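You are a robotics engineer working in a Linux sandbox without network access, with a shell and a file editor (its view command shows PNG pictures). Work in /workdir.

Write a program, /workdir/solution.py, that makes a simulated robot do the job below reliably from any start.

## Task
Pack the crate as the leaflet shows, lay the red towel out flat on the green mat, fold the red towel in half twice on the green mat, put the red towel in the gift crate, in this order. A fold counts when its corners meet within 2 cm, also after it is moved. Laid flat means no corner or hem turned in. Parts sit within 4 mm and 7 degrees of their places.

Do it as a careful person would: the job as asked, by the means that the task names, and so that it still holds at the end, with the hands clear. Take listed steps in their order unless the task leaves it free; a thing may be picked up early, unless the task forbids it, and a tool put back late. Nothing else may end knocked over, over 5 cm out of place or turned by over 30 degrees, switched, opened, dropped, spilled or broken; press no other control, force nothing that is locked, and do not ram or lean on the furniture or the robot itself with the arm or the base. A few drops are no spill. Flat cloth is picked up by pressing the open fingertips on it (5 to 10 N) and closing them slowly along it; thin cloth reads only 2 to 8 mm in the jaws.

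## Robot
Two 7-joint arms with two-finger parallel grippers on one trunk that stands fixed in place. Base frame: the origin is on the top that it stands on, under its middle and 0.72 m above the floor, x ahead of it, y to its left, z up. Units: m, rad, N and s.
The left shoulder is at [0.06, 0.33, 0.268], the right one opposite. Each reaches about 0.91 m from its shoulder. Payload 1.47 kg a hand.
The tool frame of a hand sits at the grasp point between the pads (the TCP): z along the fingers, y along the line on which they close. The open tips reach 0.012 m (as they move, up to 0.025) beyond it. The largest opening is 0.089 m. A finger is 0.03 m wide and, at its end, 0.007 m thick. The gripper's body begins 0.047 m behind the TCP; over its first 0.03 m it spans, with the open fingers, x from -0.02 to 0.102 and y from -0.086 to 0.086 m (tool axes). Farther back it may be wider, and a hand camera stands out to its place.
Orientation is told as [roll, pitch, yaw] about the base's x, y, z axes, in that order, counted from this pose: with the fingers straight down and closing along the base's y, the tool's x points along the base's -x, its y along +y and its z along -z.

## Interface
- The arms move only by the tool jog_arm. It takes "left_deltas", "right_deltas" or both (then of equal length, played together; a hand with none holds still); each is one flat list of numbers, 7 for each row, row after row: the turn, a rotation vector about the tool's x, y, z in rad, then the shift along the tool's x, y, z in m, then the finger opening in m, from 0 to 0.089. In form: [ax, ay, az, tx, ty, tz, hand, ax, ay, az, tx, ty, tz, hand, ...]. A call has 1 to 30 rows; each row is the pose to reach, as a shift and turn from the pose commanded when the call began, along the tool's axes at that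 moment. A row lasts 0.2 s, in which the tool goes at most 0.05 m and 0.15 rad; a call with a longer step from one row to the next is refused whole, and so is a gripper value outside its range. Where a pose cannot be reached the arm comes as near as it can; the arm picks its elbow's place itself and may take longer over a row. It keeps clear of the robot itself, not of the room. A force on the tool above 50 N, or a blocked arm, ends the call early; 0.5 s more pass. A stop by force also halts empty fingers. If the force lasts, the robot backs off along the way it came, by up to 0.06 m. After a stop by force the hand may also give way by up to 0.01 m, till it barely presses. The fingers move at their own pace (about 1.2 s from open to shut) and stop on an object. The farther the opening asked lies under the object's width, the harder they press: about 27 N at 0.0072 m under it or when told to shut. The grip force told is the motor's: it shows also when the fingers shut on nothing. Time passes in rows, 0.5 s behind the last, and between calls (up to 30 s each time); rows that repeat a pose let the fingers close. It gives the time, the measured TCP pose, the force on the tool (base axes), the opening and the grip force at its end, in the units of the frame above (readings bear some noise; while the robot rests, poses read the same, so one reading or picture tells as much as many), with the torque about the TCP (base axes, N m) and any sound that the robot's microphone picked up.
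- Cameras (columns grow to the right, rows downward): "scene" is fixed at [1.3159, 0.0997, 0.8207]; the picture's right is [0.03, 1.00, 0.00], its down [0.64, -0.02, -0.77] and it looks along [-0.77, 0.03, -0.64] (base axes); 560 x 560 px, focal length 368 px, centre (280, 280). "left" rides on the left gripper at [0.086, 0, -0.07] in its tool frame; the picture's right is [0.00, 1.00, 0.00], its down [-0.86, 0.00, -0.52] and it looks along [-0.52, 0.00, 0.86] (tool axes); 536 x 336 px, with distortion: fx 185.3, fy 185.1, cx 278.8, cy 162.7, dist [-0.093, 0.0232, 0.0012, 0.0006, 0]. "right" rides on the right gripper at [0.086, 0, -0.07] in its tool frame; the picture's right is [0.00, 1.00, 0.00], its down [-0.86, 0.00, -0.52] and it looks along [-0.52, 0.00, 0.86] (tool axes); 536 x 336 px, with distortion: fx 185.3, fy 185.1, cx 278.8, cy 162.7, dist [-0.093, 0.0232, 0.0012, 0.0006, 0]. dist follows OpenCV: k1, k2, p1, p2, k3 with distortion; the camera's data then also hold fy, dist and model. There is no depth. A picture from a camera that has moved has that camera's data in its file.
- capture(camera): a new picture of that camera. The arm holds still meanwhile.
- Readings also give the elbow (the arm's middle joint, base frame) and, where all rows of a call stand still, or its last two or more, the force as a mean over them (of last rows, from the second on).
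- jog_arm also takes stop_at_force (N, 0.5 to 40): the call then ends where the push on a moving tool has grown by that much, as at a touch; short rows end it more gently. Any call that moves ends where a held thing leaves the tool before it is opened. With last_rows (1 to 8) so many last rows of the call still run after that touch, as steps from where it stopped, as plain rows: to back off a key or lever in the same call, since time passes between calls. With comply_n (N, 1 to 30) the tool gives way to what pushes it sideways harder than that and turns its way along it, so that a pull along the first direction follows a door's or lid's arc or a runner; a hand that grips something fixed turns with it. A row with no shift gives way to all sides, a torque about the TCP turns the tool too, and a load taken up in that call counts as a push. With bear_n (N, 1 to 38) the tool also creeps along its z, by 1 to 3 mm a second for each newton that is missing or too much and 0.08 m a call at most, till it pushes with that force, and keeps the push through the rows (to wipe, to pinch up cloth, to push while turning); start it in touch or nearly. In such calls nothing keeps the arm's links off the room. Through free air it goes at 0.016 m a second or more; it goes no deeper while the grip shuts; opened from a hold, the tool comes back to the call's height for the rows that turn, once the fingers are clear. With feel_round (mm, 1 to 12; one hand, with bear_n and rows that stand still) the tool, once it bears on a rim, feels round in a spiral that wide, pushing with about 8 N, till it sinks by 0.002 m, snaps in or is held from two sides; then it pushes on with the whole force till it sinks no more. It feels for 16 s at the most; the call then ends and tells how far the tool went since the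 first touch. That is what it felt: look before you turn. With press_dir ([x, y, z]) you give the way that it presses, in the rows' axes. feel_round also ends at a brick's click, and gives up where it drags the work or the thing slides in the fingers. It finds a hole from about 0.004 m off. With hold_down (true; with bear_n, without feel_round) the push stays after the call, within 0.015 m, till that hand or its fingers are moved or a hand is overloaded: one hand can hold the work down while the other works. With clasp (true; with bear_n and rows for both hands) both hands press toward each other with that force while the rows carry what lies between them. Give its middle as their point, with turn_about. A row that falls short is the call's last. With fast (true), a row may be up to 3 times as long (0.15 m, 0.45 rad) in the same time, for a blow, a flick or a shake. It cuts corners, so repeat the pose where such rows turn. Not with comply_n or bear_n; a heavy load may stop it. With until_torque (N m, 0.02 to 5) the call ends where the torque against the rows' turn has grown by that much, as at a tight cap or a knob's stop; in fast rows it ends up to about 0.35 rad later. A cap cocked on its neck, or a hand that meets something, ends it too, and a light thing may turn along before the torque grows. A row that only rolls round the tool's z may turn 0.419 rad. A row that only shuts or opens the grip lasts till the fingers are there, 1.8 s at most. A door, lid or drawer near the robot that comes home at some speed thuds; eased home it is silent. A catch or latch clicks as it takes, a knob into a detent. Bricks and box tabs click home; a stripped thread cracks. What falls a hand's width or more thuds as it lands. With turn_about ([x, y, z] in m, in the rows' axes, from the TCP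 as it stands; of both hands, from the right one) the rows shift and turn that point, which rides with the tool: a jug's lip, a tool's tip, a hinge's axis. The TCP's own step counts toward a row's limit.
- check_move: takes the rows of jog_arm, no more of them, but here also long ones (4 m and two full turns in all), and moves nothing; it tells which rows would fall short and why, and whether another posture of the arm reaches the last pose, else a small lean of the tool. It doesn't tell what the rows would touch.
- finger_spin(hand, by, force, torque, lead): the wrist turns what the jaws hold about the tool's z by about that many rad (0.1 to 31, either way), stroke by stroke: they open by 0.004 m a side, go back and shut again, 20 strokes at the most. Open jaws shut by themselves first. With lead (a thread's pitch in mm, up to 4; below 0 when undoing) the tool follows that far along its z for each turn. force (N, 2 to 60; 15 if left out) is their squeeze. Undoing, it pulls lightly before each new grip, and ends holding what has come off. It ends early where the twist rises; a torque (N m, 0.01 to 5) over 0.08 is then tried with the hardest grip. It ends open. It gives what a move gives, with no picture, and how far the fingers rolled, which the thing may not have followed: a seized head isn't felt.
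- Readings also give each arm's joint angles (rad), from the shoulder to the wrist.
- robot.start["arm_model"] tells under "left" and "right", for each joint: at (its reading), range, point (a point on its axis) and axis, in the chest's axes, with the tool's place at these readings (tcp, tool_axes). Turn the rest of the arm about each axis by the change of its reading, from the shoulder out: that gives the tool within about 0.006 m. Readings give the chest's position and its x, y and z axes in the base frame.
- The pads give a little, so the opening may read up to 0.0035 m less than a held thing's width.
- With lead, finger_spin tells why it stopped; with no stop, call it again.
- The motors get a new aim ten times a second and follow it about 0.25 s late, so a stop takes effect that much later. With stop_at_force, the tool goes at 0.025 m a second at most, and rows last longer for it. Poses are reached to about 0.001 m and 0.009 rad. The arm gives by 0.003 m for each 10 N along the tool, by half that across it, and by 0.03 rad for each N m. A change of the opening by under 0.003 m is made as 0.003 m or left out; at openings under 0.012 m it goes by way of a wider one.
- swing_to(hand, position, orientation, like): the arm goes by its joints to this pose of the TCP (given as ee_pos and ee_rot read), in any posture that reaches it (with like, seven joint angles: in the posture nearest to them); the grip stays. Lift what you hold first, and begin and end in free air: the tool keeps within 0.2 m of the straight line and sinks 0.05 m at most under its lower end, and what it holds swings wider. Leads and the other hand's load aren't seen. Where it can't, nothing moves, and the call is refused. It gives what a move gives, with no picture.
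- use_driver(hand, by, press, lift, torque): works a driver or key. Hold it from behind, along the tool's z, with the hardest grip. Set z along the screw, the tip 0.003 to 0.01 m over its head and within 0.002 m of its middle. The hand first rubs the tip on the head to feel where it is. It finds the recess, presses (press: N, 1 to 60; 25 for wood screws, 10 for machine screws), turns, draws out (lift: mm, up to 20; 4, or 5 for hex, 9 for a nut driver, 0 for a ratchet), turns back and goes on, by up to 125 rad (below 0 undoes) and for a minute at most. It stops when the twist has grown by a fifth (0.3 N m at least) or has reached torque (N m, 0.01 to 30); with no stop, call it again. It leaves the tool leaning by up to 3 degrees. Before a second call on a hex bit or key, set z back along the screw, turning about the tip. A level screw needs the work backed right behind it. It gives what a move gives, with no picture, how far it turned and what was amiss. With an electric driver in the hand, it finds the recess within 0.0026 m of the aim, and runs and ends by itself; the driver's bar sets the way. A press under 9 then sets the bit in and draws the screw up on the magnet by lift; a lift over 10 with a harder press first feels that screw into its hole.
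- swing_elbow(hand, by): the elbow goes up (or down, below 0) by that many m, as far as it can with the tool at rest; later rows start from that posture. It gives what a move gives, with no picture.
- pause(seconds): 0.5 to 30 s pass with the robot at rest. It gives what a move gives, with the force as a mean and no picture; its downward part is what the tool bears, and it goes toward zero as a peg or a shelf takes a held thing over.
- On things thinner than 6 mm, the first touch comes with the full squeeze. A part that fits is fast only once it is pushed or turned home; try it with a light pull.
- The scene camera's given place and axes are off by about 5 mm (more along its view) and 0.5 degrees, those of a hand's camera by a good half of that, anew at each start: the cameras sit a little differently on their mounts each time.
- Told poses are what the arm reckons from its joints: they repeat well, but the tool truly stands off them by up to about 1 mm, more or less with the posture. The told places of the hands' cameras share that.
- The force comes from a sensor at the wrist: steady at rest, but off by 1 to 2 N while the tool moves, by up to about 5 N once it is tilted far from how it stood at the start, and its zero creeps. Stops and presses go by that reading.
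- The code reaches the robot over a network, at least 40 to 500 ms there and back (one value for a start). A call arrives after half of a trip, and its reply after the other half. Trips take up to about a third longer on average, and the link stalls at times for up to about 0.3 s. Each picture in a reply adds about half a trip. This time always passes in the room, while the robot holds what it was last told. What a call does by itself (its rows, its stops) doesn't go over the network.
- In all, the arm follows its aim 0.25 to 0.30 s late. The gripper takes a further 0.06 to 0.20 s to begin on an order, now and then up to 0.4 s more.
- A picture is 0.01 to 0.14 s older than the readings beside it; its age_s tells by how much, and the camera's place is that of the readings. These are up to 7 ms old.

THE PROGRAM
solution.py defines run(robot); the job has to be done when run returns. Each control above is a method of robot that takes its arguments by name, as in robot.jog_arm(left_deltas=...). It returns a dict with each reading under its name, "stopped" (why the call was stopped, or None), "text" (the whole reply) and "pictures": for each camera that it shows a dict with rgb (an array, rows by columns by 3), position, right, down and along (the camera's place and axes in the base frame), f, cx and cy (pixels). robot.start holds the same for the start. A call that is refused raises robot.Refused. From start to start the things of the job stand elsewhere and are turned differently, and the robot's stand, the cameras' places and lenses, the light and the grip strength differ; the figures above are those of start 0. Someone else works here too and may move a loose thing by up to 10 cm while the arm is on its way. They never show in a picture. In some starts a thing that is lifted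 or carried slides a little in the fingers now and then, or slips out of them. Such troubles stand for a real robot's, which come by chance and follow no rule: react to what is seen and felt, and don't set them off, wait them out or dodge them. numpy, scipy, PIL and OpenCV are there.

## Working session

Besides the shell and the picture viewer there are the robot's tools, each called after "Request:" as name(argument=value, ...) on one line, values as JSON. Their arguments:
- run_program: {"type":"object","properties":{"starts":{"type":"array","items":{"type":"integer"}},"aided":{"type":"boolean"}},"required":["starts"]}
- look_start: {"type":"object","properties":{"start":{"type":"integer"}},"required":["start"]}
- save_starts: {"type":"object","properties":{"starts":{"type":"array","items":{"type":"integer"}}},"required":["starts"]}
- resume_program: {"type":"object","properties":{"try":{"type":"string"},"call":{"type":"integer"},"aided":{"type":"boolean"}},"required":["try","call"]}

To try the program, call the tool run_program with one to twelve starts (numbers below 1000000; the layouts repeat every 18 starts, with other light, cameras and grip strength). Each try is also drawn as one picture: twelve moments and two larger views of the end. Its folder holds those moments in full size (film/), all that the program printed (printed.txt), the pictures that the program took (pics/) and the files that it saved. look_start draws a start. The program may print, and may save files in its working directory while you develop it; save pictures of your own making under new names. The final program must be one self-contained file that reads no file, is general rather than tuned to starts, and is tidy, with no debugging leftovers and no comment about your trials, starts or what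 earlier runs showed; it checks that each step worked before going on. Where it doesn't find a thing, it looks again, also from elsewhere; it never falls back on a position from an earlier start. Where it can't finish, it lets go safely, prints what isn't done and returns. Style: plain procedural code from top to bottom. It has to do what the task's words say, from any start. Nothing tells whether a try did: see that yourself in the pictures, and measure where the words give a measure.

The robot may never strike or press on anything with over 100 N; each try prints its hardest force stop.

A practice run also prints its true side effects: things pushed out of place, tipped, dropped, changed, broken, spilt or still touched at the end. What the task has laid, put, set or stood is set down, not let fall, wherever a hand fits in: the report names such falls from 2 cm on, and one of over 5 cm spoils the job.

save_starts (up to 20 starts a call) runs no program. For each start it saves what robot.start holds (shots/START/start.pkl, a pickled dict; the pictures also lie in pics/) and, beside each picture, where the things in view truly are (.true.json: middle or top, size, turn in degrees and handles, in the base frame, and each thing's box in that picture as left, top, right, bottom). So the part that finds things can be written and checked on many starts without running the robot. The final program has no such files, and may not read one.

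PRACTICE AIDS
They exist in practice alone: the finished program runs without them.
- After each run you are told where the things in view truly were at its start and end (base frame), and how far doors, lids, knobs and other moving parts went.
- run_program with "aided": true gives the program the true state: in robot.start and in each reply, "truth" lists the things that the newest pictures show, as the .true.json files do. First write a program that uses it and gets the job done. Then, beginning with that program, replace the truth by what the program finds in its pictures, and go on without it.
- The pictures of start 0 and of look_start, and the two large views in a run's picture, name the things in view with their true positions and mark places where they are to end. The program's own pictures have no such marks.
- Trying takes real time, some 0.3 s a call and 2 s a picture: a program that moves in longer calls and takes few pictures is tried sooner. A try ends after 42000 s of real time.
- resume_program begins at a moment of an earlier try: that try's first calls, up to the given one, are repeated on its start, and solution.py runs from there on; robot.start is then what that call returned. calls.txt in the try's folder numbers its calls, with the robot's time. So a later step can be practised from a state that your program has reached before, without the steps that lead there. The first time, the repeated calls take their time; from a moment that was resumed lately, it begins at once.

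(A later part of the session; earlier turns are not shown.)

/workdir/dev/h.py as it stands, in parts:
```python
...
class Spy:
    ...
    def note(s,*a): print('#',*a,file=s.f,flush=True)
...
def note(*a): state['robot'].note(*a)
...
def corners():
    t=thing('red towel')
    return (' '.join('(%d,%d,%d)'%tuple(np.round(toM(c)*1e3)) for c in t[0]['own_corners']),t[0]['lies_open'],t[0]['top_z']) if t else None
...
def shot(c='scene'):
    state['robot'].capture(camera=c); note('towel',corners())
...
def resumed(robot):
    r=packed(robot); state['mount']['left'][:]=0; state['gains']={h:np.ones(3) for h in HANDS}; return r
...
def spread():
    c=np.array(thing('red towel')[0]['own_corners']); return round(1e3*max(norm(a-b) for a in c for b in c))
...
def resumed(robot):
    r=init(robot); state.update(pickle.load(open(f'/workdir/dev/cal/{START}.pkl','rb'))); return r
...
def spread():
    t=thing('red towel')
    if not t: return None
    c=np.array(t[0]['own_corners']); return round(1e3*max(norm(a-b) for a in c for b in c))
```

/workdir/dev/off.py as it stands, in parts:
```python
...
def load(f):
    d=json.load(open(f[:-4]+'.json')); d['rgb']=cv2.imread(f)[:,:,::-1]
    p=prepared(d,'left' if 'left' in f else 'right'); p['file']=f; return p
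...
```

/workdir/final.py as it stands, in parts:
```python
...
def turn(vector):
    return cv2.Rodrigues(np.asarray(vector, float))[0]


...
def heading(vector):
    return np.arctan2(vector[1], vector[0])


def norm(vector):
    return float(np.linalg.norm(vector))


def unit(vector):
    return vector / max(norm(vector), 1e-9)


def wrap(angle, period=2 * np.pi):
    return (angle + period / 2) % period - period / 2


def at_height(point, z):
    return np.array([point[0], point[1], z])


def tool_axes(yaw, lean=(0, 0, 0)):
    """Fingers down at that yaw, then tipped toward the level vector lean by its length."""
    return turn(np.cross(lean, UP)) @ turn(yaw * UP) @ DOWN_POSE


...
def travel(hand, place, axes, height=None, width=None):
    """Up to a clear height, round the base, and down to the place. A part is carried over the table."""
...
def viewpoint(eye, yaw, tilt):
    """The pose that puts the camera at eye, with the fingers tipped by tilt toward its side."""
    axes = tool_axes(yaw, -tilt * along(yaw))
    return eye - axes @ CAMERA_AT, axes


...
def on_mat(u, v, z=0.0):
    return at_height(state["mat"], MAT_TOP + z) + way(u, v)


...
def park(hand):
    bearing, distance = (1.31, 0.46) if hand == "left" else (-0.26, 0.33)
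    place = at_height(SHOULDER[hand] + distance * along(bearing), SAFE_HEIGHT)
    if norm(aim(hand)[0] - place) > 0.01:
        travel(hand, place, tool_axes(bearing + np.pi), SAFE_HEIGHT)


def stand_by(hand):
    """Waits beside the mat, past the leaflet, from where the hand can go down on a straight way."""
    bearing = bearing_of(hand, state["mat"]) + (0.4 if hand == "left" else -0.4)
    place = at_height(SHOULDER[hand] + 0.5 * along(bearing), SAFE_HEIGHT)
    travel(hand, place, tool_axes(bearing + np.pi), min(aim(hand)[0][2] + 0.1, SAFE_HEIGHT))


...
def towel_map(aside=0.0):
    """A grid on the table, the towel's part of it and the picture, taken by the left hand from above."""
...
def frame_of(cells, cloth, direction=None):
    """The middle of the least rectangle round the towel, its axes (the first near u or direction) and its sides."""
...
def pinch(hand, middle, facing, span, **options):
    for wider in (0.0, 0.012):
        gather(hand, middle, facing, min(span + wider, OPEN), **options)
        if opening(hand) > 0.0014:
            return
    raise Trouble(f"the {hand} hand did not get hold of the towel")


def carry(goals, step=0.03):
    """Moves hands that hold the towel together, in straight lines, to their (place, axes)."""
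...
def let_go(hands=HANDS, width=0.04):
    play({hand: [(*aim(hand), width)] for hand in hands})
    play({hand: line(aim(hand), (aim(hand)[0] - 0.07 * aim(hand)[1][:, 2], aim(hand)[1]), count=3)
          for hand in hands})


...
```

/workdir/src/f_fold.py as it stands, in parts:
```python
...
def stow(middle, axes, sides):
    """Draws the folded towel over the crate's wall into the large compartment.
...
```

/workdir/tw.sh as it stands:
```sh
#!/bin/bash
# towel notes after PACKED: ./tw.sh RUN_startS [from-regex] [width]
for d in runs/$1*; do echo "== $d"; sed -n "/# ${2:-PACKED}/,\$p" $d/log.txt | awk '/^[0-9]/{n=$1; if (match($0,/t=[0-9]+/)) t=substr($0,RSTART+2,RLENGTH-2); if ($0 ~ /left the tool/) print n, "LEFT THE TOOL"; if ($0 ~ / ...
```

```bash
cd /workdir; for r in 103 104 105 106 107 108 109 110 111; do echo == $r; grep '^#' runs/${r}_start13/log.txt | cut -c3-130 | head -16; done
```

```text
== 103
crest (33,7,0) (27,8,0)
variant gather('left',seen-0.015*far,-out,0.05,toward=far); note('held',rel()); look('left'); drag(0.1,False)
gathered left (25,-7,0) 0.002 28.1
held ('(-148,88,1) (0,10,6) (-7,8,3) (-8,7,2)', 11)
0.36 ('(-67,73,1) (-2,11,6) (-8,6,3) (-10,3,2)', 12)
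0.24 ('(69,86,1) (-1,11,7) (-8,8,3) (-10,6,2)', 13)
== 104
crest (33,7,0) (27,8,0)
variant gather('left',seen-0.035*far-0.005*out,-out,0.075,toward=far); note('held',rel()); look('left'); drag(0.1,False)
gathered left (16,-26,0) 0.0044 28.4
held ('(-148,86,1) (1,11,6) (-6,8,3) (-8,6,2)', 12)
0.36 ('(-66,59,1) (-4,11,6) (-9,4,3) (-10,0,2)', 13)
0.24 ('(67,74,1) (-4,11,6) (-10,4,3) (-10,1,2)', 13)
== 105
gathered left (22,-7,0) 0.0024 10.8
held ('(-148,89,1) (-144,98,6) (-155,97,4) (-157,95,3)', 0.23, 0.042) 13
0.39 ('(-98,78,1) (-96,88,7) (-107,83,4) (-109,81,3)', 0.23, 0.053) 15
0.26 ('(52,112,1) (57,121,6) (45,117,4) (42,116,3)', 0.22, 0.083) 16
0.15 ('(160,120,1) (167,129,6) (153,126,4) (151,124,3)', 0.23, 0.083) 17
0.08 ('(240,128,16) (238,134,38) (232,130,18) (231,131,14)', 0.22, 0.055) 25
0.03 ('(269,121,24) (274,124,27) (269,119,42) (267,120,42)', 0.24, 0.045) 18
0.0 ('(286,124,3) (300,129,8) (278,122,6) (274,126,5)', 0.25, 0.037) 26
stowed ('(286,124,3) (298,128,8) (277,123,6) (274,126,5)', 0.26, 0.037) 24
== 106
variant gather('left',seen-0.035*far-0.005*out,-out,0.075,toward=far); note('held',rel()); drag(P1)
gathered left (17,-26,0) 0.0052 12.8
held ('(-148,87,1) (1,10,6) (-8,8,3) (-9,6,2)', 12)
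0.39 ('(-97,47,1) (-6,10,5) (-11,2,3) (-11,-1,2)', 12) 0.0044
0.26 ('(41,74,1) (-4,11,6) (-9,4,3) (-11,1,2)', 13) 0.0044
0.15 ('(153,84,1) (-3,11,7) (-11,3,3) (-12,1,2)', 15) 0.0044
0.06 ('(236,102,30) (-7,13,38) (-14,1,27) (-18,-4,23)', 25) 0.0044
0.01 ('(288,81,3) (-5,13,8) (-13,1,7) (-20,-3,6)', 22) 0.0044
-0.045 ('(344,79,3) (-5,13,8) (-14,1,7) (-21,-2,6)', 22) 0.0048
0.0 ('(308,76,3) (-7,13,8) (-14,0,7) (-21,-4,6)', 21) 0.0044
0.0 ('(301,74,3) (-8,12,8) (-14,0,7) (-18,-4,6)', 20) 0.0048
stowed ('(301,74,3) (-7,13,8) (-14,0,7) (-18,-4,6)', 20)
== 107
variant gather('left',seen-0.022*far,-out,0.06,toward=far); note('held',rel()); drag(P1)
gathered left (24,-14,0) 0.002 27.8
held ('(-148,89,1) (3,8,6) (-6,8,3) (-8,6,2)', 12)
0.39 ('(-105,73,1) (2,9,6) (-8,4,3) (-10,1,3)', 15) 0.002
0.26 ('(38,107,1) (4,8,6) (-7,6,4) (-9,4,3)', 15) 0.002
0.15 ('(148,118,1) (9,8,6) (-8,6,3) (-10,4,2)', 20) 0.002
0.06 ('(239,140,32) (13,7,49) (-9,4,35) (-10,3,33)', 28) 0.002
0.01 ('(289,131,4) (11,1,9) (-12,-1,7) (-13,0,5)', 24) 0.002
-0.045 ('(341,120,4) (13,2,9) (-12,-2,7) (-13,-1,5)', 27) 0.002
0.0 ('(339,120,4) (13,2,9) (-12,-2,7) (-13,-1,5)', 27) 0.002
0.0 ('(337,119,4) (12,2,9) (-13,-3,7) (-13,-2,5)', 26) 0.002
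stowed ('(337,120,4) (13,1,9) (-13,-2,7) (-14,-1,5)', 27)
== 108
variant gather('left',B-0.028*bis,-bis,OPEN); note('held',rel()); look('left'); drag(P1)
gathered left (15,58,0) 0.0048 28.8
held ('(-122,100,1) (11,13,5) (11,14,1) (8,12,1)', 18)
0.1 ('(-22,114,1) (13,11,5) (13,12,1) (9,11,1)', 18) 0.0048
0.21 ('(116,115,1) (18,7,4) (16,11,1) (11,11,1)', 20) 0.0048
0.32 ('(223,119,2) (11,11,16) (13,13,10) (9,11,7)', 21) 0.0048
0.41 ('(297,120,5) (18,8,6) (17,13,3) (8,10,5)', 21) 0.0048
0.46 ('(325,123,3) (16,18,5) (11,19,3) (4,13,4)', 24) 0.0048
0.473 ('(327,124,3) (9,22,5) (6,21,3) (1,13,4)', 24) 0.0048
stowed ('(321,123,4) (12,26,7) (10,25,3) (-1,13,6)', 29)
== 109
variant gather('left',B-0.018*far-0.01*out,-out,0.055,toward=-far); note('held',rel()); look('left'); drag(P1,-0.6)
gathered left (25,58,0) 0.0104 25.9
held ('(-130,99,1) (1,14,6) (-4,13,2) (-6,11,2)', 15)
0.1 ('(-42,127,1) (3,13,5) (-4,12,2) (-6,11,1)', 14) 0.01
0.21 ('(93,132,1) (7,10,5) (-4,12,2) (-6,11,1)', 14) 0.01
0.32 ('(202,132,1) (4,9,6) (-6,11,2) (-8,10,1)', 13) 0.01
0.41 ('(281,137,5) (6,5,10) (-7,10,14) (-11,7,13)', 18) 0.01
0.46 ('(298,136,3) (6,8,9) (-9,8,5) (-13,5,4)', 20) 0.0104
0.473 ('(300,133,3) (3,10,9) (-11,6,4) (-15,2,3)', 20) 0.0104
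stowed ('(300,133,3) (1,10,9) (-11,6,4) (-15,2,3)', 19)
== 110
variant gather('left',B-0.01*far-0.016*out,far,0.052,toward=-out); note('held',rel()); look('left'); drag(P2,-1.57)
gathered left (20,67,0) 0.0064 22.0
held ('(-148,89,1) (-4,9,5) (-6,9,3) (-8,7,2)', 11)
0.1 ('(-63,94,2) (30,13,4) (6,13,4) (4,11,3)', 32) 0.0064
0.2 ('(56,84,1) (29,12,3) (5,12,3) (3,11,3)', 31) 0.0064
0.3 ('(149,80,1) (30,13,4) (6,13,3) (3,11,2)', 32) 0.0064
0.39 ('(243,83,9) (8,16,47) (-10,11,23) (-11,10,20)', 42) 0.0064
0.445 ('(274,98,4) (25,15,7) (1,9,7) (-1,8,6)', 29) 0.0064
0.46 ('(282,101,3) (21,19,7) (-1,9,7) (-2,8,5)', 28) 0.0064
stowed ('(282,101,3) (21,19,7) (-1,10,7) (-2,8,5)', 28)
== 111
variant gather('left',B-0.018*far-0.014*out,-out,0.055,toward=-far); note('held',rel()); look('left'); drag(P3,-0.4)
gathered left (21,59,0) 0.012 20.5
held ('(-146,91,1) (9,15,5) (0,13,3) (-3,11,2)', 18)
0.2 ('(64,122,1) (19,9,7) (1,11,3) (-1,10,2)', 22) 0.012
0.32 ('(190,128,1) (21,8,7) (3,11,3) (-1,11,2)', 23) 0.012
0.455 ('(293,141,3) (24,11,7) (-1,8,6) (-6,5,6)', 31) 0.0124
0.473 ('(293,134,3) (19,18,7) (-4,8,6) (-8,4,6)', 30) 0.0124
stowed ('(293,134,3) (18,17,7) (-4,8,6) (-8,4,6)', 29)
```

```bash
cd /workdir; cat pics.py; ls runs/115_start203/pics | tail -16; ./tw.sh 115_start203 | tail -22 | cut -c1-170; python pics.py 115_start203 6 3
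```

```text
"last N hand pictures of a run, in a grid -> viz/a.png"
import glob,cv2,sys,numpy as np
run,n=sys.argv[1],int(sys.argv[2]); cols=int(sys.argv[3]) if len(sys.argv)>3 else 3; skip=int(sys.argv[4]) if len(sys.argv)>4 else 0
fs=sorted(glob.glob(f'runs/{run}*/pics/*.png'),key=lambda f:int(f.split('/')[-1].split('_')[0]))
fs=fs[-n-skip:len(fs)-skip]
ims=[]
for f in fs:
    im=cv2.imread(f)
    im=cv2.resize(im[130:350,250:560],(536,336)) if 'scene' in f else im
    cv2.putText(im,f.split('/')[-1][:-4],(4,330),0,0.6,(0,255,255),2); ims.append(im)
ims+=[np.zeros_like(ims[0])]*(-len(ims)%cols)
cv2.imwrite('viz/a.png',np.vstack([np.hstack(ims[i:i+cols]) for i in range(0,len(ims),cols)]))
415_right.json
415_right.png
438_left.json
438_left.png
467_left.json
467_left.png
506_left.json
506_left.png
536_left.json
536_left.png
545_left.json
545_left.png
547_left.json
547_left.png
556_left.json
556_left.png
416 985 pair (-157,-162,2) (144,113,2) 0.85 0.47
416 985 pair (-208,-35,2) (144,113,2) 1.0 0.17
416 985 hem (-208,-35,2) (144,113,2) True
429 LEFT THE TOOL
443 1044 taut 0.364 ((161,94,90) (-202,-27,96) (-204,-22,329) (163,120,356), 0.11, 0.359)
447 1055 laid ((184,180,0) (-210,167,1) (-206,-74,7) (191,-59,30), 0.92, 0.033)
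454 1072 map ((184,180,0) (-210,167,1) (-201,-109,6) (194,-88,1), 1.0, 0.013)
454 1072 spread (-8,37,0) [0.393  0.2736] 1.0 [0.0061 0.0016 0.0056 0.0029]
454 1072 spread (-8,37,0) [0.393  0.2736] 1.0 [0.0061 0.0016 0.0056 0.0029]
454 1072 FLAT ((184,180,0) (-210,167,1) (-201,-109,6) (194,-88,1), 1.0, 0.013)
483 1143 map ((178,83,2) (-218,78,2) (-221,76,1) (175,83,1), 0.52, 0.01)
483 1143 folded (-18,18,0) [-0.0015 -0.0012] 0.99 399
483 1143 strip [1.3 1.3 1.4 1.5 1.6 1.6 1.7 1.9 2.  2.2 2.4 2.4]
488 1155 drawn ((175,83,4) (-215,78,2) (-221,76,1) (176,84,2), 0.52, 0.016)
491 1159 map ((175,83,4) (-215,78,2) (-221,76,1) (176,84,2), 0.52, 0.016)
491 1159 folded (-19,17,0) [-0.0017 -0.0026] 0.995 397
491 1159 strip [6.8 6.9 7.1 7.5 7.6 7.9 8.  8.2 8.3 8.3 8.7 8.8]
493 1162 hem (-20,85,0) (-20,87,0)
501 1179 tent ((157,97,5) (-191,96,2) (-198,95,1) (157,97,3), 0.48, 0.058)
502 1179 under 14.368395
519 1222 TROUBLE the right arm does not reach that far ((-144,78,6) (-150,122,2) (-155,118,1) (-155,99,1), 0.25, 0.032)
519 1222 FAILED Trouble(the right arm does not reach that far) [(run, 5), (put_towel_away, 2082), (fold_again, 2036), (drape, 1948)]
```

View /workdir/viz/a.png

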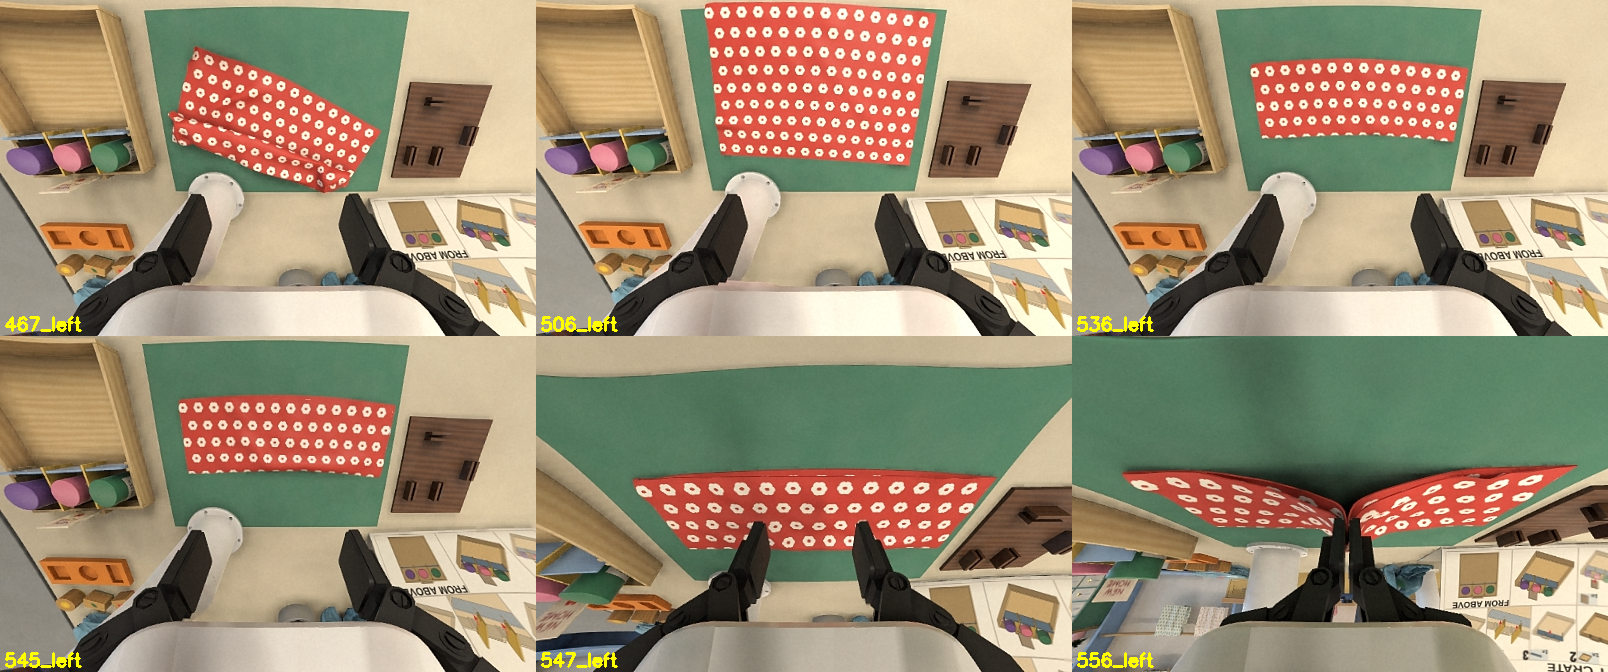

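```bash
cd /workdir; python - <<'E'
import cv2,numpy as np,glob
a=cv2.imread('runs/115_start203/pics/547_left.png')[110:230,170:390]; b=cv2.imread('runs/115_start203/pics/556_left.png')[110:230,170:390]
f=sorted(glob.glob('runs/115_start201/pics/*_left.png'),key=lambda f:int(f.split('/')[-1].split('_')[0]))[-3:-1]; print(f)
c,d=[cv2.imread(x)[110:230,170:390] for x in f]
z=lambda i:cv2.resize(i,None,fx=3.5,fy=3.5,interpolation=cv2.INTER_CUBIC)
cv2.imwrite('viz/a.png',np.vstack([np.hstack([z(a),z(b)]),np.hstack([z(c),z(d)])]))
E
ls runs/115_start203 runs/115_start203/film; sed -n '/^493 /,/^519 /p' runs/115_start203/log.txt | cut -c1-210
```

```text
['runs/115_start201/pics/356_left.png', 'runs/115_start201/pics/366_left.png']
runs/115_start203:
calls.txt
film
film.png
log.txt
pics
printed.txt
solution.py

runs/115_start203/film:
00_0s.png
01_45s.png
02_87s.png
03_142s.png
04_222s.png
05_315s.png
06_392s.png
07_547s.png
08_753s.png
09_930s.png
10_1087s.png
11_1222s.png
493 capture {'camera': 'left'}
# hem (-20,85,0) (-20,87,0)
494 jog_a t=1165.3 (2) l n=6 p=[0.3654, 0.4136, 0.0654] r=[-0.004, -0.545, -2.373] F=[-0.3, -1.3, 1.8] T=[0.26, -0.14, -0.06] w=0.0448 g=0.1 q=[-0.03, 0.19, -0.37, 2.33, 0.27, 1.16, 0.18]  ['stops so far: 1, th
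495 jog_a t=1167.4 (2) l n=6 p=[0.3644, 0.4137, 0.0393] r=[-0.005, -0.543, -2.373] F=[-0.1, -1.3, 1.8] T=[0.25, -0.12, -0.06] w=0.0448 g=0.0 q=[-0.04, 0.26, -0.36, 2.34, 0.3, 1.1, 0.15] {'stop_at_force': 3.0} [
496 jog_a t=1170.0 (6) l n=16 p=[0.3645, 0.4138, 0.0313] r=[-0.004, -0.543, -2.373] F=[-0.5, -1.5, 2.9] T=[0.25, -0.14, -0.07] w=0.0448 g=0.3 q=[-0.04, 0.28, -0.35, 2.34, 0.32, 1.08, 0.14] {'stop_at_force': 3.0
497 jog_a t=1174.1 (19) l n=10 p=[0.365, 0.4139, 0.0325] r=[-0.002, -0.55, -2.376] F=[-1.1, -0.1, 5.6] T=[0.29, -0.11, -0.06] w=0.0112 g=1.1 q=[-0.04, 0.28, -0.35, 2.34, 0.32, 1.09, 0.13] {'bear_n': 6.5, 'press
498 jog_a t=1175.3 (6) l n=1 p=[0.3649, 0.4138, 0.0375] r=[0.0, -0.548, -2.375] F=[-0.2, -1.5, 1.9] T=[0.28, -0.14, -0.07] w=0.0112 g=0.0 q=[-0.04, 0.27, -0.35, 2.34, 0.31, 1.1, 0.14]  ['stops so far: 1, the ha
499 jog_a t=1177.1 (8) l n=1 p=[0.3654, 0.4132, 0.0376] r=[0.0, -0.55, -2.376] F=[-0.3, -1.6, 1.8] T=[0.27, -0.13, -0.06] w=0.0028 g=24.6 q=[-0.04, 0.27, -0.35, 2.34, 0.31, 1.1, 0.14]  ['stops so far: 1, the ha
500 jog_a t=1178.3 (5) l n=1 p=[0.3652, 0.414, 0.0475] r=[0.0, -0.548, -2.377] F=[-0.2, -1.6, 1.6] T=[0.26, -0.11, -0.07] w=0.0028 g=25.4 q=[-0.04, 0.24, -0.36, 2.33, 0.3, 1.12, 0.15]  ['stops so far: 1, the ha
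# gathered left (-20,71,0) 0.0028 25.4
501 jog_a t=1179.4 (5) l n=1 p=[0.3644, 0.4137, 0.0687] r=[0.0, -0.55, -2.377] F=[-0.2, -1.6, 1.5] T=[0.27, -0.11, -0.08] w=0.0028 g=25.3 q=[-0.04, 0.19, -0.36, 2.33, 0.27, 1.18, 0.18]  ['stops so far: 1, the h
# tent ('(157,97,5) (-191,96,2) (-198,95,1) (157,97,3)', 0.48, 0.058)
502 capture {'camera': 'left'}
# under 14.368395
503 jog_a t=1183.5 (18) r n=13 p=[0.2734, 0.3271, 0.0656] r=[-0.002, 0.347, -2.37] F=[-0.4, -1.2, 1.2] T=[0.08, -0.02, 0.07] w=0.0496 g=0.0 q=[1.09, 0.77, 0.25, 1.52, -0.58, 0.62, 0.91]  ['stops so far: 1, the 
504 jog_a t=1185.6 (10) r n=6 p=[0.2734, 0.3266, 0.0369] r=[-0.002, 0.348, -2.369] F=[-0.1, -1.2, 1.2] T=[0.1, 0.02, 0.07] w=0.0496 g=0.0 q=[1.11, 0.82, 0.22, 1.52, -0.6, 0.57, 0.93] {'stop_at_force': 3.0} ['st
505 jog_a t=1188.0 (12) r n=16 p=[0.2736, 0.327, 0.0307] r=[-0.002, 0.348, -2.369] F=[-0.3, -1.7, 1.8] T=[0.09, -0.01, 0.06] w=0.0496 g=0.1 q=[1.11, 0.83, 0.22, 1.52, -0.61, 0.56, 0.94] {'stop_at_force': 3.0} [
506 jog_a t=1192.5 (27) r n=11 p=[0.2746, 0.3272, 0.0321] r=[-0.002, 0.353, -2.374] F=[0.3, -2.2, 6.3] T=[0.05, 0.03, 0.06] w=0.0132 g=4.2 q=[1.12, 0.83, 0.21, 1.52, -0.61, 0.56, 0.95] {'bear_n': 6.5, 'press_di
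507 jog_a t=1193.7 (8) r n=1 p=[0.2734, 0.3259, 0.0335] r=[0.0, 0.347, -2.372] F=[-0.1, -1.1, 1.0] T=[0.08, 0.01, 0.07] w=0.0129 g=3.3 q=[1.11, 0.82, 0.22, 1.52, -0.6, 0.57, 0.94]  ['stops so far: 1, the hardes
508 jog_a t=1196.1 (16) r n=1 p=[0.2742, 0.3263, 0.034] r=[0.0, 0.351, -2.374] F=[0.5, -1.0, 2.2] T=[0.1, -0.01, 0.05] w=0.0036 g=24.9 q=[1.11, 0.82, 0.21, 1.52, -0.61, 0.56, 0.94]  ['stops so far: 1, the harde
509 jog_a t=1198.0 (14) r n=1 p=[0.2736, 0.3262, 0.0436] r=[0.0, 0.349, -2.372] F=[-0.3, -1.8, 0.6] T=[0.18, -0.02, 0.08] w=0.0036 g=24.6 q=[1.11, 0.8, 0.22, 1.53, -0.6, 0.58, 0.93]  ['stops so far: 1, the hard
# gathered right (-18,-32,0) 0.0036 24.6
510 jog_a t=1201.2 (21) l n=6 p=[0.4346, 0.3774, 0.1717] r=[0.0, -0.548, -2.051] F=[-0.3, -1.4, 2.1] T=[0.29, -0.12, -0.06] w=0.0028 g=24.8 q=[-0.0, 0.08, -0.35, 2.13, 0.39, 1.38, 0.57]  ['stops so far: 1, the 
510 jog_a t=1201.2 (21) r n=6 p=[0.376, 0.2658, 0.1693] r=[0.002, 0.351, -2.049] F=[-0.2, -1.2, 0.9] T=[0.08, 0.0, 0.01] w=0.0036 g=24.3 q=[0.68, 0.57, 0.49, 1.62, -0.39, 0.68, 0.23]  ['stops so far: 1, the har
# drape 0.13 0.17 ('(-37,74,6) (-193,99,2) (-196,96,1) (-32,76,7)', 0.19, 0.17)
511 jog_a t=1203.1 (11) l n=5 p=[0.5177, 0.3339, 0.252] r=[-0.001, -0.548, -2.053] F=[-0.2, -1.4, 2.3] T=[0.31, -0.12, -0.07] w=0.0028 g=24.8 q=[0.04, 0.22, -0.29, 1.73, 0.46, 1.6, 0.75]  ['stops so far: 1, the
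511 jog_a t=1203.1 (11) r n=5 p=[0.4597, 0.2228, 0.2496] r=[0.0, 0.349, -2.049] F=[-0.3, -1.0, 0.5] T=[0.08, -0.02, 0.01] w=0.0036 g=24.8 q=[0.52, 0.52, 0.53, 1.46, -0.27, 0.88, -0.0]  ['stops so far: 1, the ha
512 pause t=1205.5 (12) l n=0 p=[0.5175, 0.3342, 0.2518] r=[0.0, -0.548, -2.051] F=[-0.4, -1.5, 2.3] T=[0.32, -0.14, -0.05] w=0.0028 g=24.8 q=[0.04, 0.22, -0.29, 1.73, 0.46, 1.59, 0.75] {'seconds': 1.5} ['stops
512 pause t=1205.5 (12) r n=0 p=[0.4598, 0.2229, 0.2497] r=[0.002, 0.349, -2.049] F=[-0.1, -1.2, 0.9] T=[0.07, 0.0, 0.02] w=0.0036 g=24.6 q=[0.52, 0.52, 0.53, 1.46, -0.27, 0.88, -0.0] {'seconds': 1.5} ['stops s
# drape 0.225 0.25 ('(-184,101,50) (-210,117,43) (-198,113,35) (-188,108,40)', 0.08, 0.251)
513 jog_a t=1207.0 (7) l n=2 p=[0.5227, 0.3318, 0.2213] r=[0.0, -0.548, -2.051] F=[-0.4, -1.6, 2.4] T=[0.34, -0.14, -0.07] w=0.0028 g=25.0 q=[0.04, 0.26, -0.28, 1.77, 0.47, 1.53, 0.72]  ['stops so far: 1, the h
513 jog_a t=1207.0 (7) r n=2 p=[0.4653, 0.2201, 0.2207] r=[0.001, 0.351, -2.049] F=[-0.1, -1.2, 0.8] T=[0.09, 0.01, 0.02] w=0.0036 g=25.3 q=[0.52, 0.55, 0.52, 1.51, -0.29, 0.81, -0.0]  ['stops so far: 1, the ha
# drape 0.23 0.22 ('(-185,99,21) (-212,113,13) (-199,111,5) (-189,106,10)', 0.08, 0.222)
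514 jog_a t=1209.2 (12) l n=6 p=[0.4651, 0.3618, 0.1711] r=[0.0, -0.546, -2.051] F=[-0.3, -1.4, 2.5] T=[0.32, -0.12, -0.06] w=0.0028 g=25.0 q=[0.01, 0.15, -0.31, 2.05, 0.43, 1.38, 0.6]  ['stops so far: 1, the h
514 jog_a t=1209.2 (12) r n=6 p=[0.408, 0.2497, 0.1707] r=[0.001, 0.351, -2.049] F=[-0.4, -1.1, 1.0] T=[0.07, -0.03, 0.01] w=0.0036 g=24.8 q=[0.63, 0.57, 0.48, 1.62, -0.36, 0.68, 0.15]  ['stops so far: 1, the h
# drape 0.165 0.17 ('(-167,91,1) (-215,122,1) (-206,111,1) (-207,104,2)', 0.13, 0.172)
515 jog_a t=1212.3 (19) l n=10 p=[0.3506, 0.4217, 0.0433] r=[0.171, -0.543, -2.14] F=[0.8, -2.3, 4.2] T=[0.33, -0.08, -0.03] w=0.0028 g=25.4 q=[-0.14, 0.16, -0.41, 2.49, 0.53, 1.01, 0.09]  ['stops so far: 1, th
515 jog_a t=1212.3 (19) r n=10 p=[0.293, 0.3097, 0.0432] r=[0.159, 0.344, -1.991] F=[0.0, -1.3, 1.2] T=[0.11, 0.04, 0.05] w=0.0036 g=25.1 q=[1.06, 0.78, 0.23, 1.59, -0.68, 0.55, 0.62]  ['stops so far: 1, the ha
# drape 0.035 0.042 ('(-161,88,1) (-180,127,1) (-184,122,1) (-181,106,1)', 0.24, 0.046)
516 jog_a t=1215.2 (17) l n=6 p=[0.321, 0.4377, 0.0411] r=[0.239, -0.538, -2.174] F=[2.6, -3.0, 8.4] T=[0.19, -0.18, -0.01] w=0.0031 g=25.0 q=[-0.2, 0.12, -0.46, 2.55, 0.52, 1.0, -0.03]  ['stops so far: 1, the 
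516 jog_a t=1215.2 (17) r n=6 p=[0.2615, 0.3251, 0.0391] r=[0.213, 0.342, -1.974] F=[-0.2, -1.0, 2.3] T=[0.1, 0.05, 0.06] w=0.0036 g=25.0 q=[1.17, 0.8, 0.19, 1.53, -0.72, 0.61, 0.7]  ['stops so far: 1, the hard
# drape 0.0 0.038 ('(-145,77,7) (-150,121,2) (-155,118,1) (-155,99,1)', 0.24, 0.042)
517 jog_a t=1218.4 (14) l n=1 p=[0.3211, 0.4382, 0.0426] r=[0.241, -0.538, -2.175] F=[-0.1, -1.1, 2.5] T=[0.32, -0.05, -0.02] w=0.028 g=0.1 q=[-0.2, 0.11, -0.46, 2.55, 0.52, 1.01, -0.03]  ['stops so far: 1, the
517 jog_a t=1218.4 (14) r n=1 p=[0.2616, 0.325, 0.0382] r=[0.213, 0.34, -1.974] F=[-0.1, -1.2, 1.3] T=[0.09, 0.04, 0.09] w=0.0277 g=0.1 q=[1.17, 0.81, 0.19, 1.53, -0.72, 0.61, 0.71]  ['stops so far: 1, the hard
518 jog_a t=1220.7 (6) l n=3 p=[0.3257, 0.4753, 0.0978] r=[0.229, -0.536, -2.169] F=[-0.1, -1.2, 2.3] T=[0.32, -0.05, -0.02] w=0.028 g=0.0 q=[0.27, 0.05, -1.02, 2.43, 0.41, 1.2, 0.03]  ['stops so far: 1, the ha
518 jog_a t=1220.7 (6) r n=3 p=[0.2391, 0.3098, 0.1029] r=[0.213, 0.342, -1.974] F=[-0.2, -1.4, 1.0] T=[0.12, 0.01, 0.09] w=0.0277 g=0.0 q=[1.16, 0.63, 0.24, 1.64, -0.67, 0.69, 0.69]  ['stops so far: 1, the har
519 jog_a t=1222.0 (1) r n=13 p=[0.2394, 0.3097, 0.1187] r=[0.213, 0.342, -1.976] F=[0.0, -1.2, 0.9] T=[0.11, 0.03, 0.09] w=0.0277 g=0.1 q=[1.15, 0.61, 0.25, 1.63, -0.65, 0.72, 0.67]  ['right hand out of reach,
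```

View /workdir/viz/a.png

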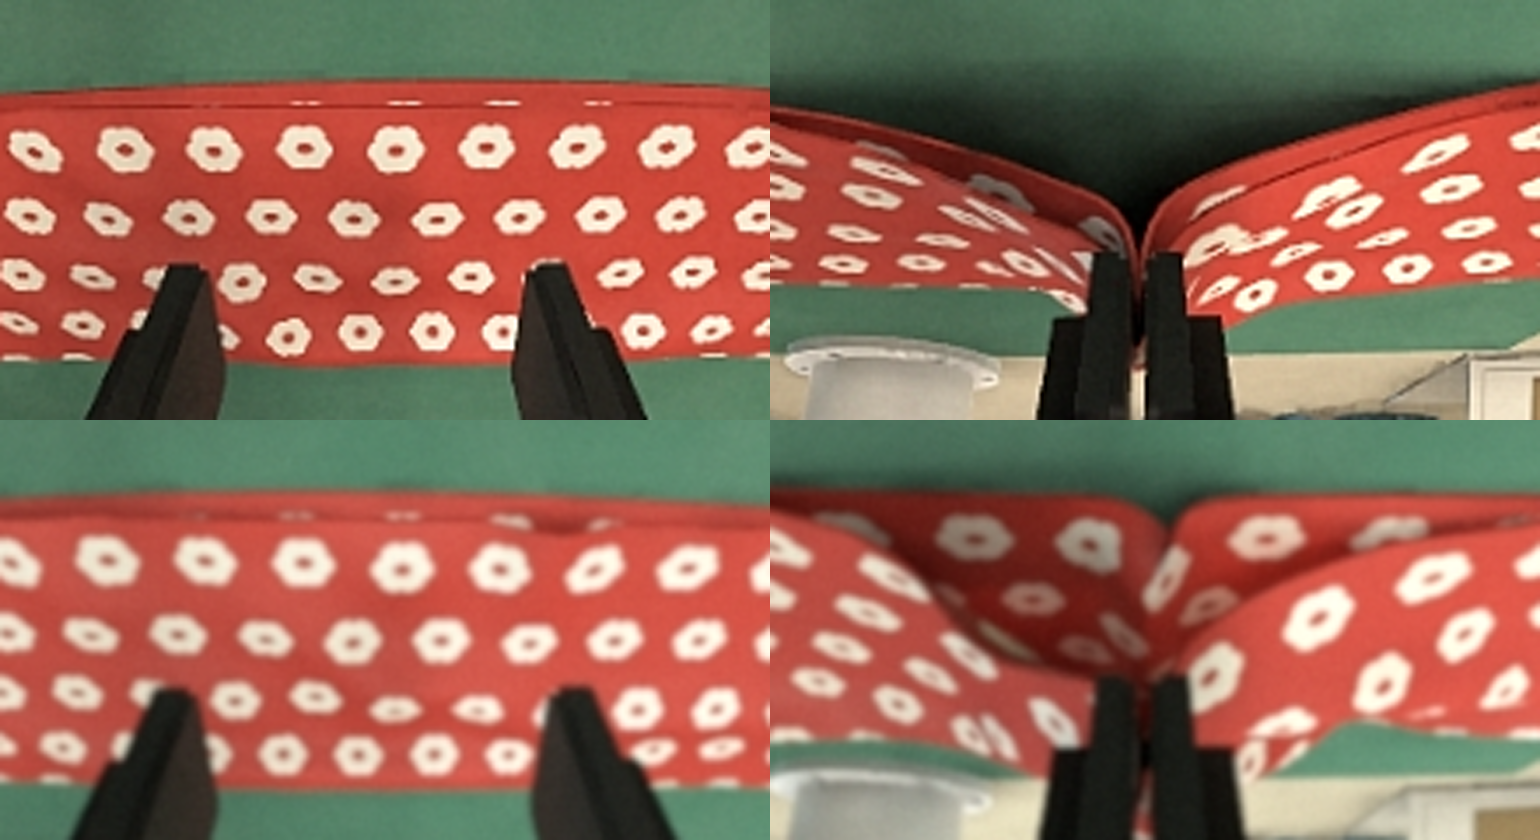

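```bash
cd /workdir; grep -n "^def \|^[A-Z_]* = " src/b_vision.py src/c_things.py src/d_pack.py | cut -d: -f1,3 | sed 's/src.//' | tr '\n' ';' | cut -c1-5200; echo; python - <<'E'
import ast,glob
for f in sorted(glob.glob('src/*.py')):
    s=open(f).read(); t=ast.parse(s)
    for n in t.body:
        if isinstance(n,ast.FunctionDef) and n.name in('stand_by','park','look_at_crate','viewpoint','look','way','on_mat','shifted','leaning','grid','times_tried'): print(ast.get_source_segment(s,n)); print()
E
python - <<'E'
import json
for t in json.load(open('/workdir/shots/0/pics/000_scene.true.json')): print({k:v for k,v in t.items() if k in('name','size','foot_top_z')})
E
```

```text
b_vision.py:COLOURS = {;b_vision.py:def prepared(picture, hand);b_vision.py:def look(hand);b_vision.py:def viewpoint(eye, yaw, tilt);b_vision.py:def camera(picture);b_vision.py:def project(picture, points);b_vision.py:def sample(image, pixels, border=cv2.BORDER_CONSTANT);b_vision.py:def coloured(picture, colour);b_vision.py:def contrast(picture, colour);b_vision.py:CELL = 0.005;b_vision.py:def grid(centre, reach, cell=CELL);b_vision.py:def votes(pictures, colour, heights, cells, ignore=None);b_vision.py:def search(layer, cells, size, yaws, count=1, margin=0.006);b_vision.py:def edge(start, end, face, other, spacing, least=1);b_vision.py:def prism(corners, low, high, spacing);b_vision.py:def rectangle(length, width);b_vision.py:def level_frame(place);b_vision.py:def round_frame(place);b_vision.py:def free_frame(values);b_vision.py:def find_edges(picture, outline, frame, colour, reach);b_vision.py:def fit(pictures, outline, colour, guess, reaches=(4, 2.5, 1.5), frame=level_frame, calibrate=False);b_vision.py:def best_fit(pictures, outline, colour, guesses, reaches=(4, 2.5, 1.5));c_things.py:BOARDS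 = {"long divider";c_things.py:TINS = {"tea tin";c_things.py:PART_COLOURS = {name;c_things.py:SIZES = ({name;c_things.py:SEATS = {name;c_things.py:PLACES = {"long divider";c_things.py:def crate_outline();c_things.py:def part_outline(name, foot);c_things.py:def edge_colour(name);c_things.py:def mat_outline();c_things.py:def shifted(place, x, y, yaw=0.0);c_things.py:def way(u, v);c_things.py:def on_mat(u, v, z=0.0);c_things.py:def pixels_of(picture, outline, place);c_things.py:def mat_pixels(picture);c_things.py:WORK_AREA = ((0.35, 0.05), 0.85);c_things.py:HALF_TURN = np.radians(np.arange(0, 180, 3));c_things.py:def spot_mat(pictures);c_things.py:def balance_colours(pictures);c_things.py:def spot_crate(pictures, area=WORK_AREA);c_things.py:def spot_tin(pictures, name, area=WORK_AREA);c_things.py:def spot_boards(pictures, name, area=WORK_AREA, yaws=HALF_TURN, count=1);c_things.py:def spot_rack(pictures, area=WORK_AREA);c_things.py:def telltale(picture, name);c_things.py:def likeness(pictures, name, middles, axes, gap);c_things.py:def spot_pose(pictures, name, around, reach);c_things.py:def marks(name);c_things.py:def right_way_round(pictures, name, middle, axes);d_pack.py:BEARINGS = {"left";d_pack.py:def look_along(hand, bearings);d_pack.py:def park(hand);d_pack.py:def stand_by(hand);d_pack.py:def views_round(hand, place, z);d_pack.py:def views_over(hand, place);d_pack.py:def find(what, spot, pictures, hand="left", bearing=0.6);d_pack.py:def survey(start);d_pack.py:def measure_crate(guess, calibrate=False);d_pack.py:def follow_crate();d_pack.py:def look_at_crate(view, height=None);d_pack.py:def place_in_crate(name);d_pack.py:GRIP_DEPTH = 0.002      # of the grasp point under a board's top edge;d_pack.py:TIN_GRIP_DEPTH = 0.004;d_pack.py:def holds_part(hand, width);d_pack.py:def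 grip_part(hand, name, width);d_pack.py:def release(hand, slack=0.009);d_pack.py:def leaning(yaw, lean);d_pack.py:def upright_pose(hand, name, place, z, lean);d_pack.py:def stand(hand, name, place, floor, lean=0.0, height=None);d_pack.py:def stand_aside(hand, name, lean=0.0);d_pack.py:PLAY = 0.00075          # of a board in its slot, to each side;d_pack.py:NOTCH_LEVEL = 0.028     # of a short divider's foot where its notch meets the long divider;d_pack.py:def refine_board(pictures, name, guess);d_pack.py:def measure_boards(hand, rack);d_pack.py:def grip_pose(place, z, flip=0.0);d_pack.py:def take_board(hand, name, goal);d_pack.py:def passing(name, gaps, softness);d_pack.py:def push_to(z, unloaded);d_pack.py:def slide_in(name, flip, doubt);d_pack.py:def put_board(name, flip);d_pack.py:CLEAR_RIM = 0.62      # how clearly the rim of an upright tin's lid shows at least;d_pack.py:def tin_grip(hand, name);d_pack.py:def refine_tin(pictures, name, guess, foot);d_pack.py:def take_tin(hand, name);d_pack.py:def put_tin(name, lean);d_pack.py:def hand_for(name, place);d_pack.py:def locate(name, last_seen);d_pack.py:def in_frame(frame, place, axes);d_pack.py:def grips_from_above(name, up);d_pack.py:def meetings(giver, name, grip);d_pack.py:def strain(hand, place, axes);d_pack.py:def times_tried(place);d_pack.py:def pick_up(hand, name, frame);d_pack.py:def hand_over(name, giving, taking);d_pack.py:def free_hands(name);d_pack.py:def find_standing(name, last_seen);d_pack.py:def pack_part(name);d_pack.py:def pack_with_retries(name, last_seen=None);d_pack.py:def find_parts(pictures);d_pack.py:def pack_crate(pictures);

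def look(hand):
    return prepared(state["robot"].capture(camera=hand)["pictures"][hand], hand)

def viewpoint(eye, yaw, tilt):
    """The pose that puts the camera at eye, with the fingers tipped by tilt toward its side."""
    axes = tool_axes(yaw, -tilt * along(yaw))
    return eye - axes @ CAMERA_AT, axes

def grid(centre, reach, cell=CELL):
    steps = np.arange(-reach, reach + cell / 2, cell)
    return np.stack([*np.meshgrid(centre[0] + steps, centre[1] + steps, indexing="ij"),
                     np.zeros((len(steps), len(steps)))], -1)

def shifted(place, x, y, yaw=0.0):
    """A place (x, y, yaw) that is given in the frame of another."""
    return np.r_[(at_height(place, 0) + turn(place[2] * UP) @ [x, y, 0])[:2], place[2] + yaw]

def way(u, v):
    """A level vector: u along the mat toward the robot's left, v across it away from the robot."""
    return u * along(state["mat"][2]) + v * along(state["mat"][2] - np.pi / 2)

def on_mat(u, v, z=0.0):
    return at_height(state["mat"], MAT_TOP + z) + way(u, v)

def park(hand):
    bearing, distance = (1.31, 0.46) if hand == "left" else (-0.26, 0.33)
    place = at_height(SHOULDER[hand] + distance * along(bearing), SAFE_HEIGHT)
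    if norm(aim(hand)[0] - place) > 0.01:
        travel(hand, place, tool_axes(bearing + np.pi), SAFE_HEIGHT)

def stand_by(hand):
    """Waits beside the mat, past the leaflet, from where the hand can go down on a straight way."""
    bearing = bearing_of(hand, state["mat"]) + (0.4 if hand == "left" else -0.4)
    place = at_height(SHOULDER[hand] + 0.5 * along(bearing), SAFE_HEIGHT)
    travel(hand, place, tool_axes(bearing + np.pi), min(aim(hand)[0][2] + 0.1, SAFE_HEIGHT))

def look_at_crate(view, height=None):
    """Goes to the pose that view gives for the crate as it stands, and measures the crate from there."""
    for _ in range(3):
        travel("left", *view(), height)
        if follow_crate():
            return
    raise Trouble("the crate was lost from sight")

def leaning(yaw, lean):
    """Fingers down, tipped toward the camera's side, so that the hand's body stays high."""
    return tool_axes(yaw, -lean * along(yaw))

def times_tried(place):
    return sum(norm((place - tried)[:2]) < 0.015 for tried in state["tried"])
Traceback (most recent call last):
  File "<stdin>", line 2, in <module>
AttributeError: 'str' object has no attribute 'items'
```

```bash
cd /workdir; mkdir -p bak/117; cp src/*.py bak/117/; cat > solution.py <<'E'
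import sys; sys.path.insert(0,'/workdir')
from dev.h import *
def drape(direction, end, forth, path):
    held = {hand: aim(hand) for hand in HANDS}
    half = at_height(held["left"][0] - held["right"][0], 0) / 2
    twist = turn(wrap(heading(direction) - heading(half)) * UP)
    for number, (far, z, leans, step) in enumerate(path):
        carry({hand: (end - far * forth + z * UP + side * twist @ half,
                      turn(lean * np.cross(forth, UP)) @ twist @ held[hand][1])
               for hand, side, lean in zip(HANDS, (1, -1), leans)}, step)
        if number == 1:
            state["now"] = state["robot"].pause(seconds=1.5)
        note("drape", far, z, corners())
def fold1(view):
    middle, axes, sides = frame_of(*view[:2])
    for hand, side in zip(HANDS, (1, -1)):
        pinch(hand, middle + side * (sides[0] / 2 - 0.018) * axes[0], axes[0], 0.05)
    drape(way(1, 0.06), on_mat(-0.018, -0.035), way(0.06, -1), (
        (0.12, 0.14, (-0.3, -0.45), 0.03), (0.17, 0.19, (-0.5, -0.65), 0.03), (0.175, 0.16, (-0.5, -0.65), 0.03),
        (0.11, 0.115, (-0.3, -0.5), 0.015), (0.035, 0.04, (0.2, -0.2), 0.02), (0.0, 0.036, (0.4, -0.1), 0.006)))
def sweep2():
    a, b = at_height(aim('left')[0], 0), at_height(aim('right')[0], 0)
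    let_go(['right'], 0.028); stand_by('right'); park('right'); shot()
    N, r = (a + b) / 2, norm(a - b) / 2
    e = unit(a - b); f = np.cross(e, UP)
    note('ends', mm(a), mm(b))
    for k, (phi, z, lean) in enumerate(((0.25, .075, .15), (0.6, .075, 0), (1.0, .075, 0), (1.4, .075, 0), (1.8, .075, 0), (2.2, .075, 0), (2.6, .07, 0), (2.9, .052, 0), (np.pi, .043, -0.1))):
        facing = np.cos(phi) * e + np.sin(phi) * f
        carry({'left': (N + r * (np.cos(phi) * e + 0.93 * np.sin(phi) * f) + z * UP, tool_axes(heading(-facing), -lean * f))}, 0.016 if phi < 2.7 else 0.008)
        shot(); shot('left') if k in (2, 4, 8) else 0
    let_go(['left'], 0.028)
@guarded
def run(robot):
    r=resumed(robot); view=towel_map()
    fold1(view); sweep2()
    view = cells, cloth, _ = towel_map(-0.1); fr=frame_of(cells,cloth); note('folded',mm(fr[0]),fr[2],rel()); shot()
    travel('left',*viewpoint(at_height(fr[0],0.17),heading(way(0,-1)),0.5),0.1,OPEN); shot('left')
    if spread()<30:
        stow(*fr); shot()
E
```

```text
(no output)
```

Request:
resume_program(try="115_start201", call=271, aided=true)

```text
start 201: the program ran to its end; ended at 710 s after 63 calls; force stops 0; side effects: none; picture: runs/118_start201/film.png
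truly, at the start (base frame, m): long divider middle [0.544, 0.056, 0.031], turned -135.0 degrees; short divider middle [0.47, 0.067, 0.031], turned -135.0 degrees; short divider middle [0.428, 0.11, 0.031], turned -135.0 degrees; greeting board middle [0.527, 0.166, 0.049], turned 135.0 degrees; tea tin middle [0.704, 0.18, 0.035], turned 71.0 degrees; candle tin middle [0.596, 0.281, 0.031], turned -21.0 degrees; cocoa tin middle [0.632, 0.0, 0.033], turned 160.0 degrees; red towel middle [0.345, 0.393, 0.025], its own corners [[0.369, 0.409, 0.005], [0.255, 0.412, 0.004], [0.386, 0.334, 0.051], [0.486, 0.324, 0.004]], 22% lying open; green mat top [0.29, 0.368, 0.003], turned 135.0 degrees; gift crate top [0.064, 0.686, 0.005], turned 135.0 degrees; gift crate leaflet middle [0.363, -0.118, 0.133], turned 138.0 degrees
truly, at the end (base frame, m): long divider middle [-0.004, 0.619, 0.03], turned -45.0 degrees; short divider middle [0.0, 0.567, 0.03], turned -135.0 degrees; short divider middle [-0.055, 0.623, 0.03], turned -135.0 degrees; greeting board middle [-0.065, 0.557, 0.065], turned -45.0 degrees; tea tin middle [0.024, 0.533, 0.04], turned -142.0 degrees; candle tin middle [-0.032, 0.592, 0.036], turned 119.0 degrees; cocoa tin middle [-0.087, 0.647, 0.038], turned -36.0 degrees; red towel middle [0.39, 0.285, 0.008], its own corners [[0.496, 0.239, 0.008], [0.492, 0.237, 0.004], [0.499, 0.268, 0.004], [0.5, 0.255, 0.012]], 27% lying open; green mat top [0.29, 0.368, 0.003], turned 135.0 degrees; gift crate top [0.064, 0.687, 0.005], turned 135.0 degrees; gift crate leaflet middle [0.363, -0.118, 0.133], turned 138.0 degrees
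```

```bash
cd /workdir; grep '^#' runs/118_start201/log.txt | cut -c3-150; python pics.py 118 16 4
```

```text
map ('(181,176,1) (-212,163,1) (-206,-107,11) (189,-97,14)', 1.0, 0.017)
gathered left (166,35,0) 0.0024 27.9
gathered right (-192,35,0) 0.0024 28.0
drape 0.12 0.14 ('(169,152,1) (-225,116,4) (-223,71,2) (174,87,1)', 0.26, 0.132)
drape 0.17 0.19 ('(165,198,50) (-229,163,56) (-227,134,51) (169,143,47)', 0.19, 0.183)
drape 0.175 0.16 ('(165,202,20) (-228,166,26) (-227,138,21) (169,149,17)', 0.2, 0.153)
drape 0.11 0.115 ('(160,168,24) (-222,144,14) (-222,127,1) (168,144,1)', 0.33, 0.108)
drape 0.035 0.04 ('(174,124,3) (-222,110,3) (-221,114,1) (176,121,1)', 0.49, 0.032)
drape 0.0 0.036 ('(176,86,4) (-218,73,3) (-218,76,1) (179,82,1)', 0.49, 0.028)
towel ('(177,85,4) (-218,73,3) (-218,76,1) (179,82,1)', 0.5, 0.028)
ends (160,-24,-3) (-197,-46,-3)
towel ('(176,87,4) (-218,73,3) (-218,76,1) (179,82,1)', 0.45, 0.062)
towel ('(175,88,3) (-218,73,3) (-218,76,1) (179,82,1)', 0.43, 0.063)
towel ('(157,110,8) (-218,73,3) (-218,76,1) (174,81,14)', 0.41, 0.062)
towel ('(157,110,8) (-218,73,3) (-218,76,1) (174,81,14)', 0.41, 0.062)
towel ('(94,158,1) (-218,73,3) (-218,76,1) (115,141,1)', 0.41, 0.062)
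towel ('(5,186,2) (-218,73,3) (-218,76,1) (29,178,6)', 0.4, 0.063)
towel ('(5,186,3) (-218,73,3) (-218,76,1) (29,178,6)', 0.4, 0.063)
towel ('(-86,179,3) (-218,73,3) (-218,76,1) (-65,181,8)', 0.38, 0.063)
towel ('(-166,140,3) (-218,73,3) (-218,76,1) (-149,150,6)', 0.33, 0.058)
towel ('(-208,98,3) (-218,73,3) (-218,76,1) (-193,113,4)', 0.3, 0.04)
towel ('(-232,62,6) (-229,58,3) (-218,76,1) (-222,76,11)', 0.27, 0.031)
towel ('(-232,62,6) (-229,58,3) (-218,76,1) (-222,76,11)', 0.27, 0.031)
map ('(-236,54,5) (-235,50,1) (-218,76,1) (-227,68,9)', 0.27, 0.033)
folded (-124,11,0) [0.2003 0.142 ] ('(-236,54,5) (1,-4,1) (18,23,1) (9,14,9)', 32)
towel ('(-236,54,5) (-235,50,1) (-218,76,1) (-227,68,9)', 0.27, 0.033)
towel ('(-236,54,5) (-235,50,1) (-218,76,1) (-227,68,9)', 0.27, 0.033)
```

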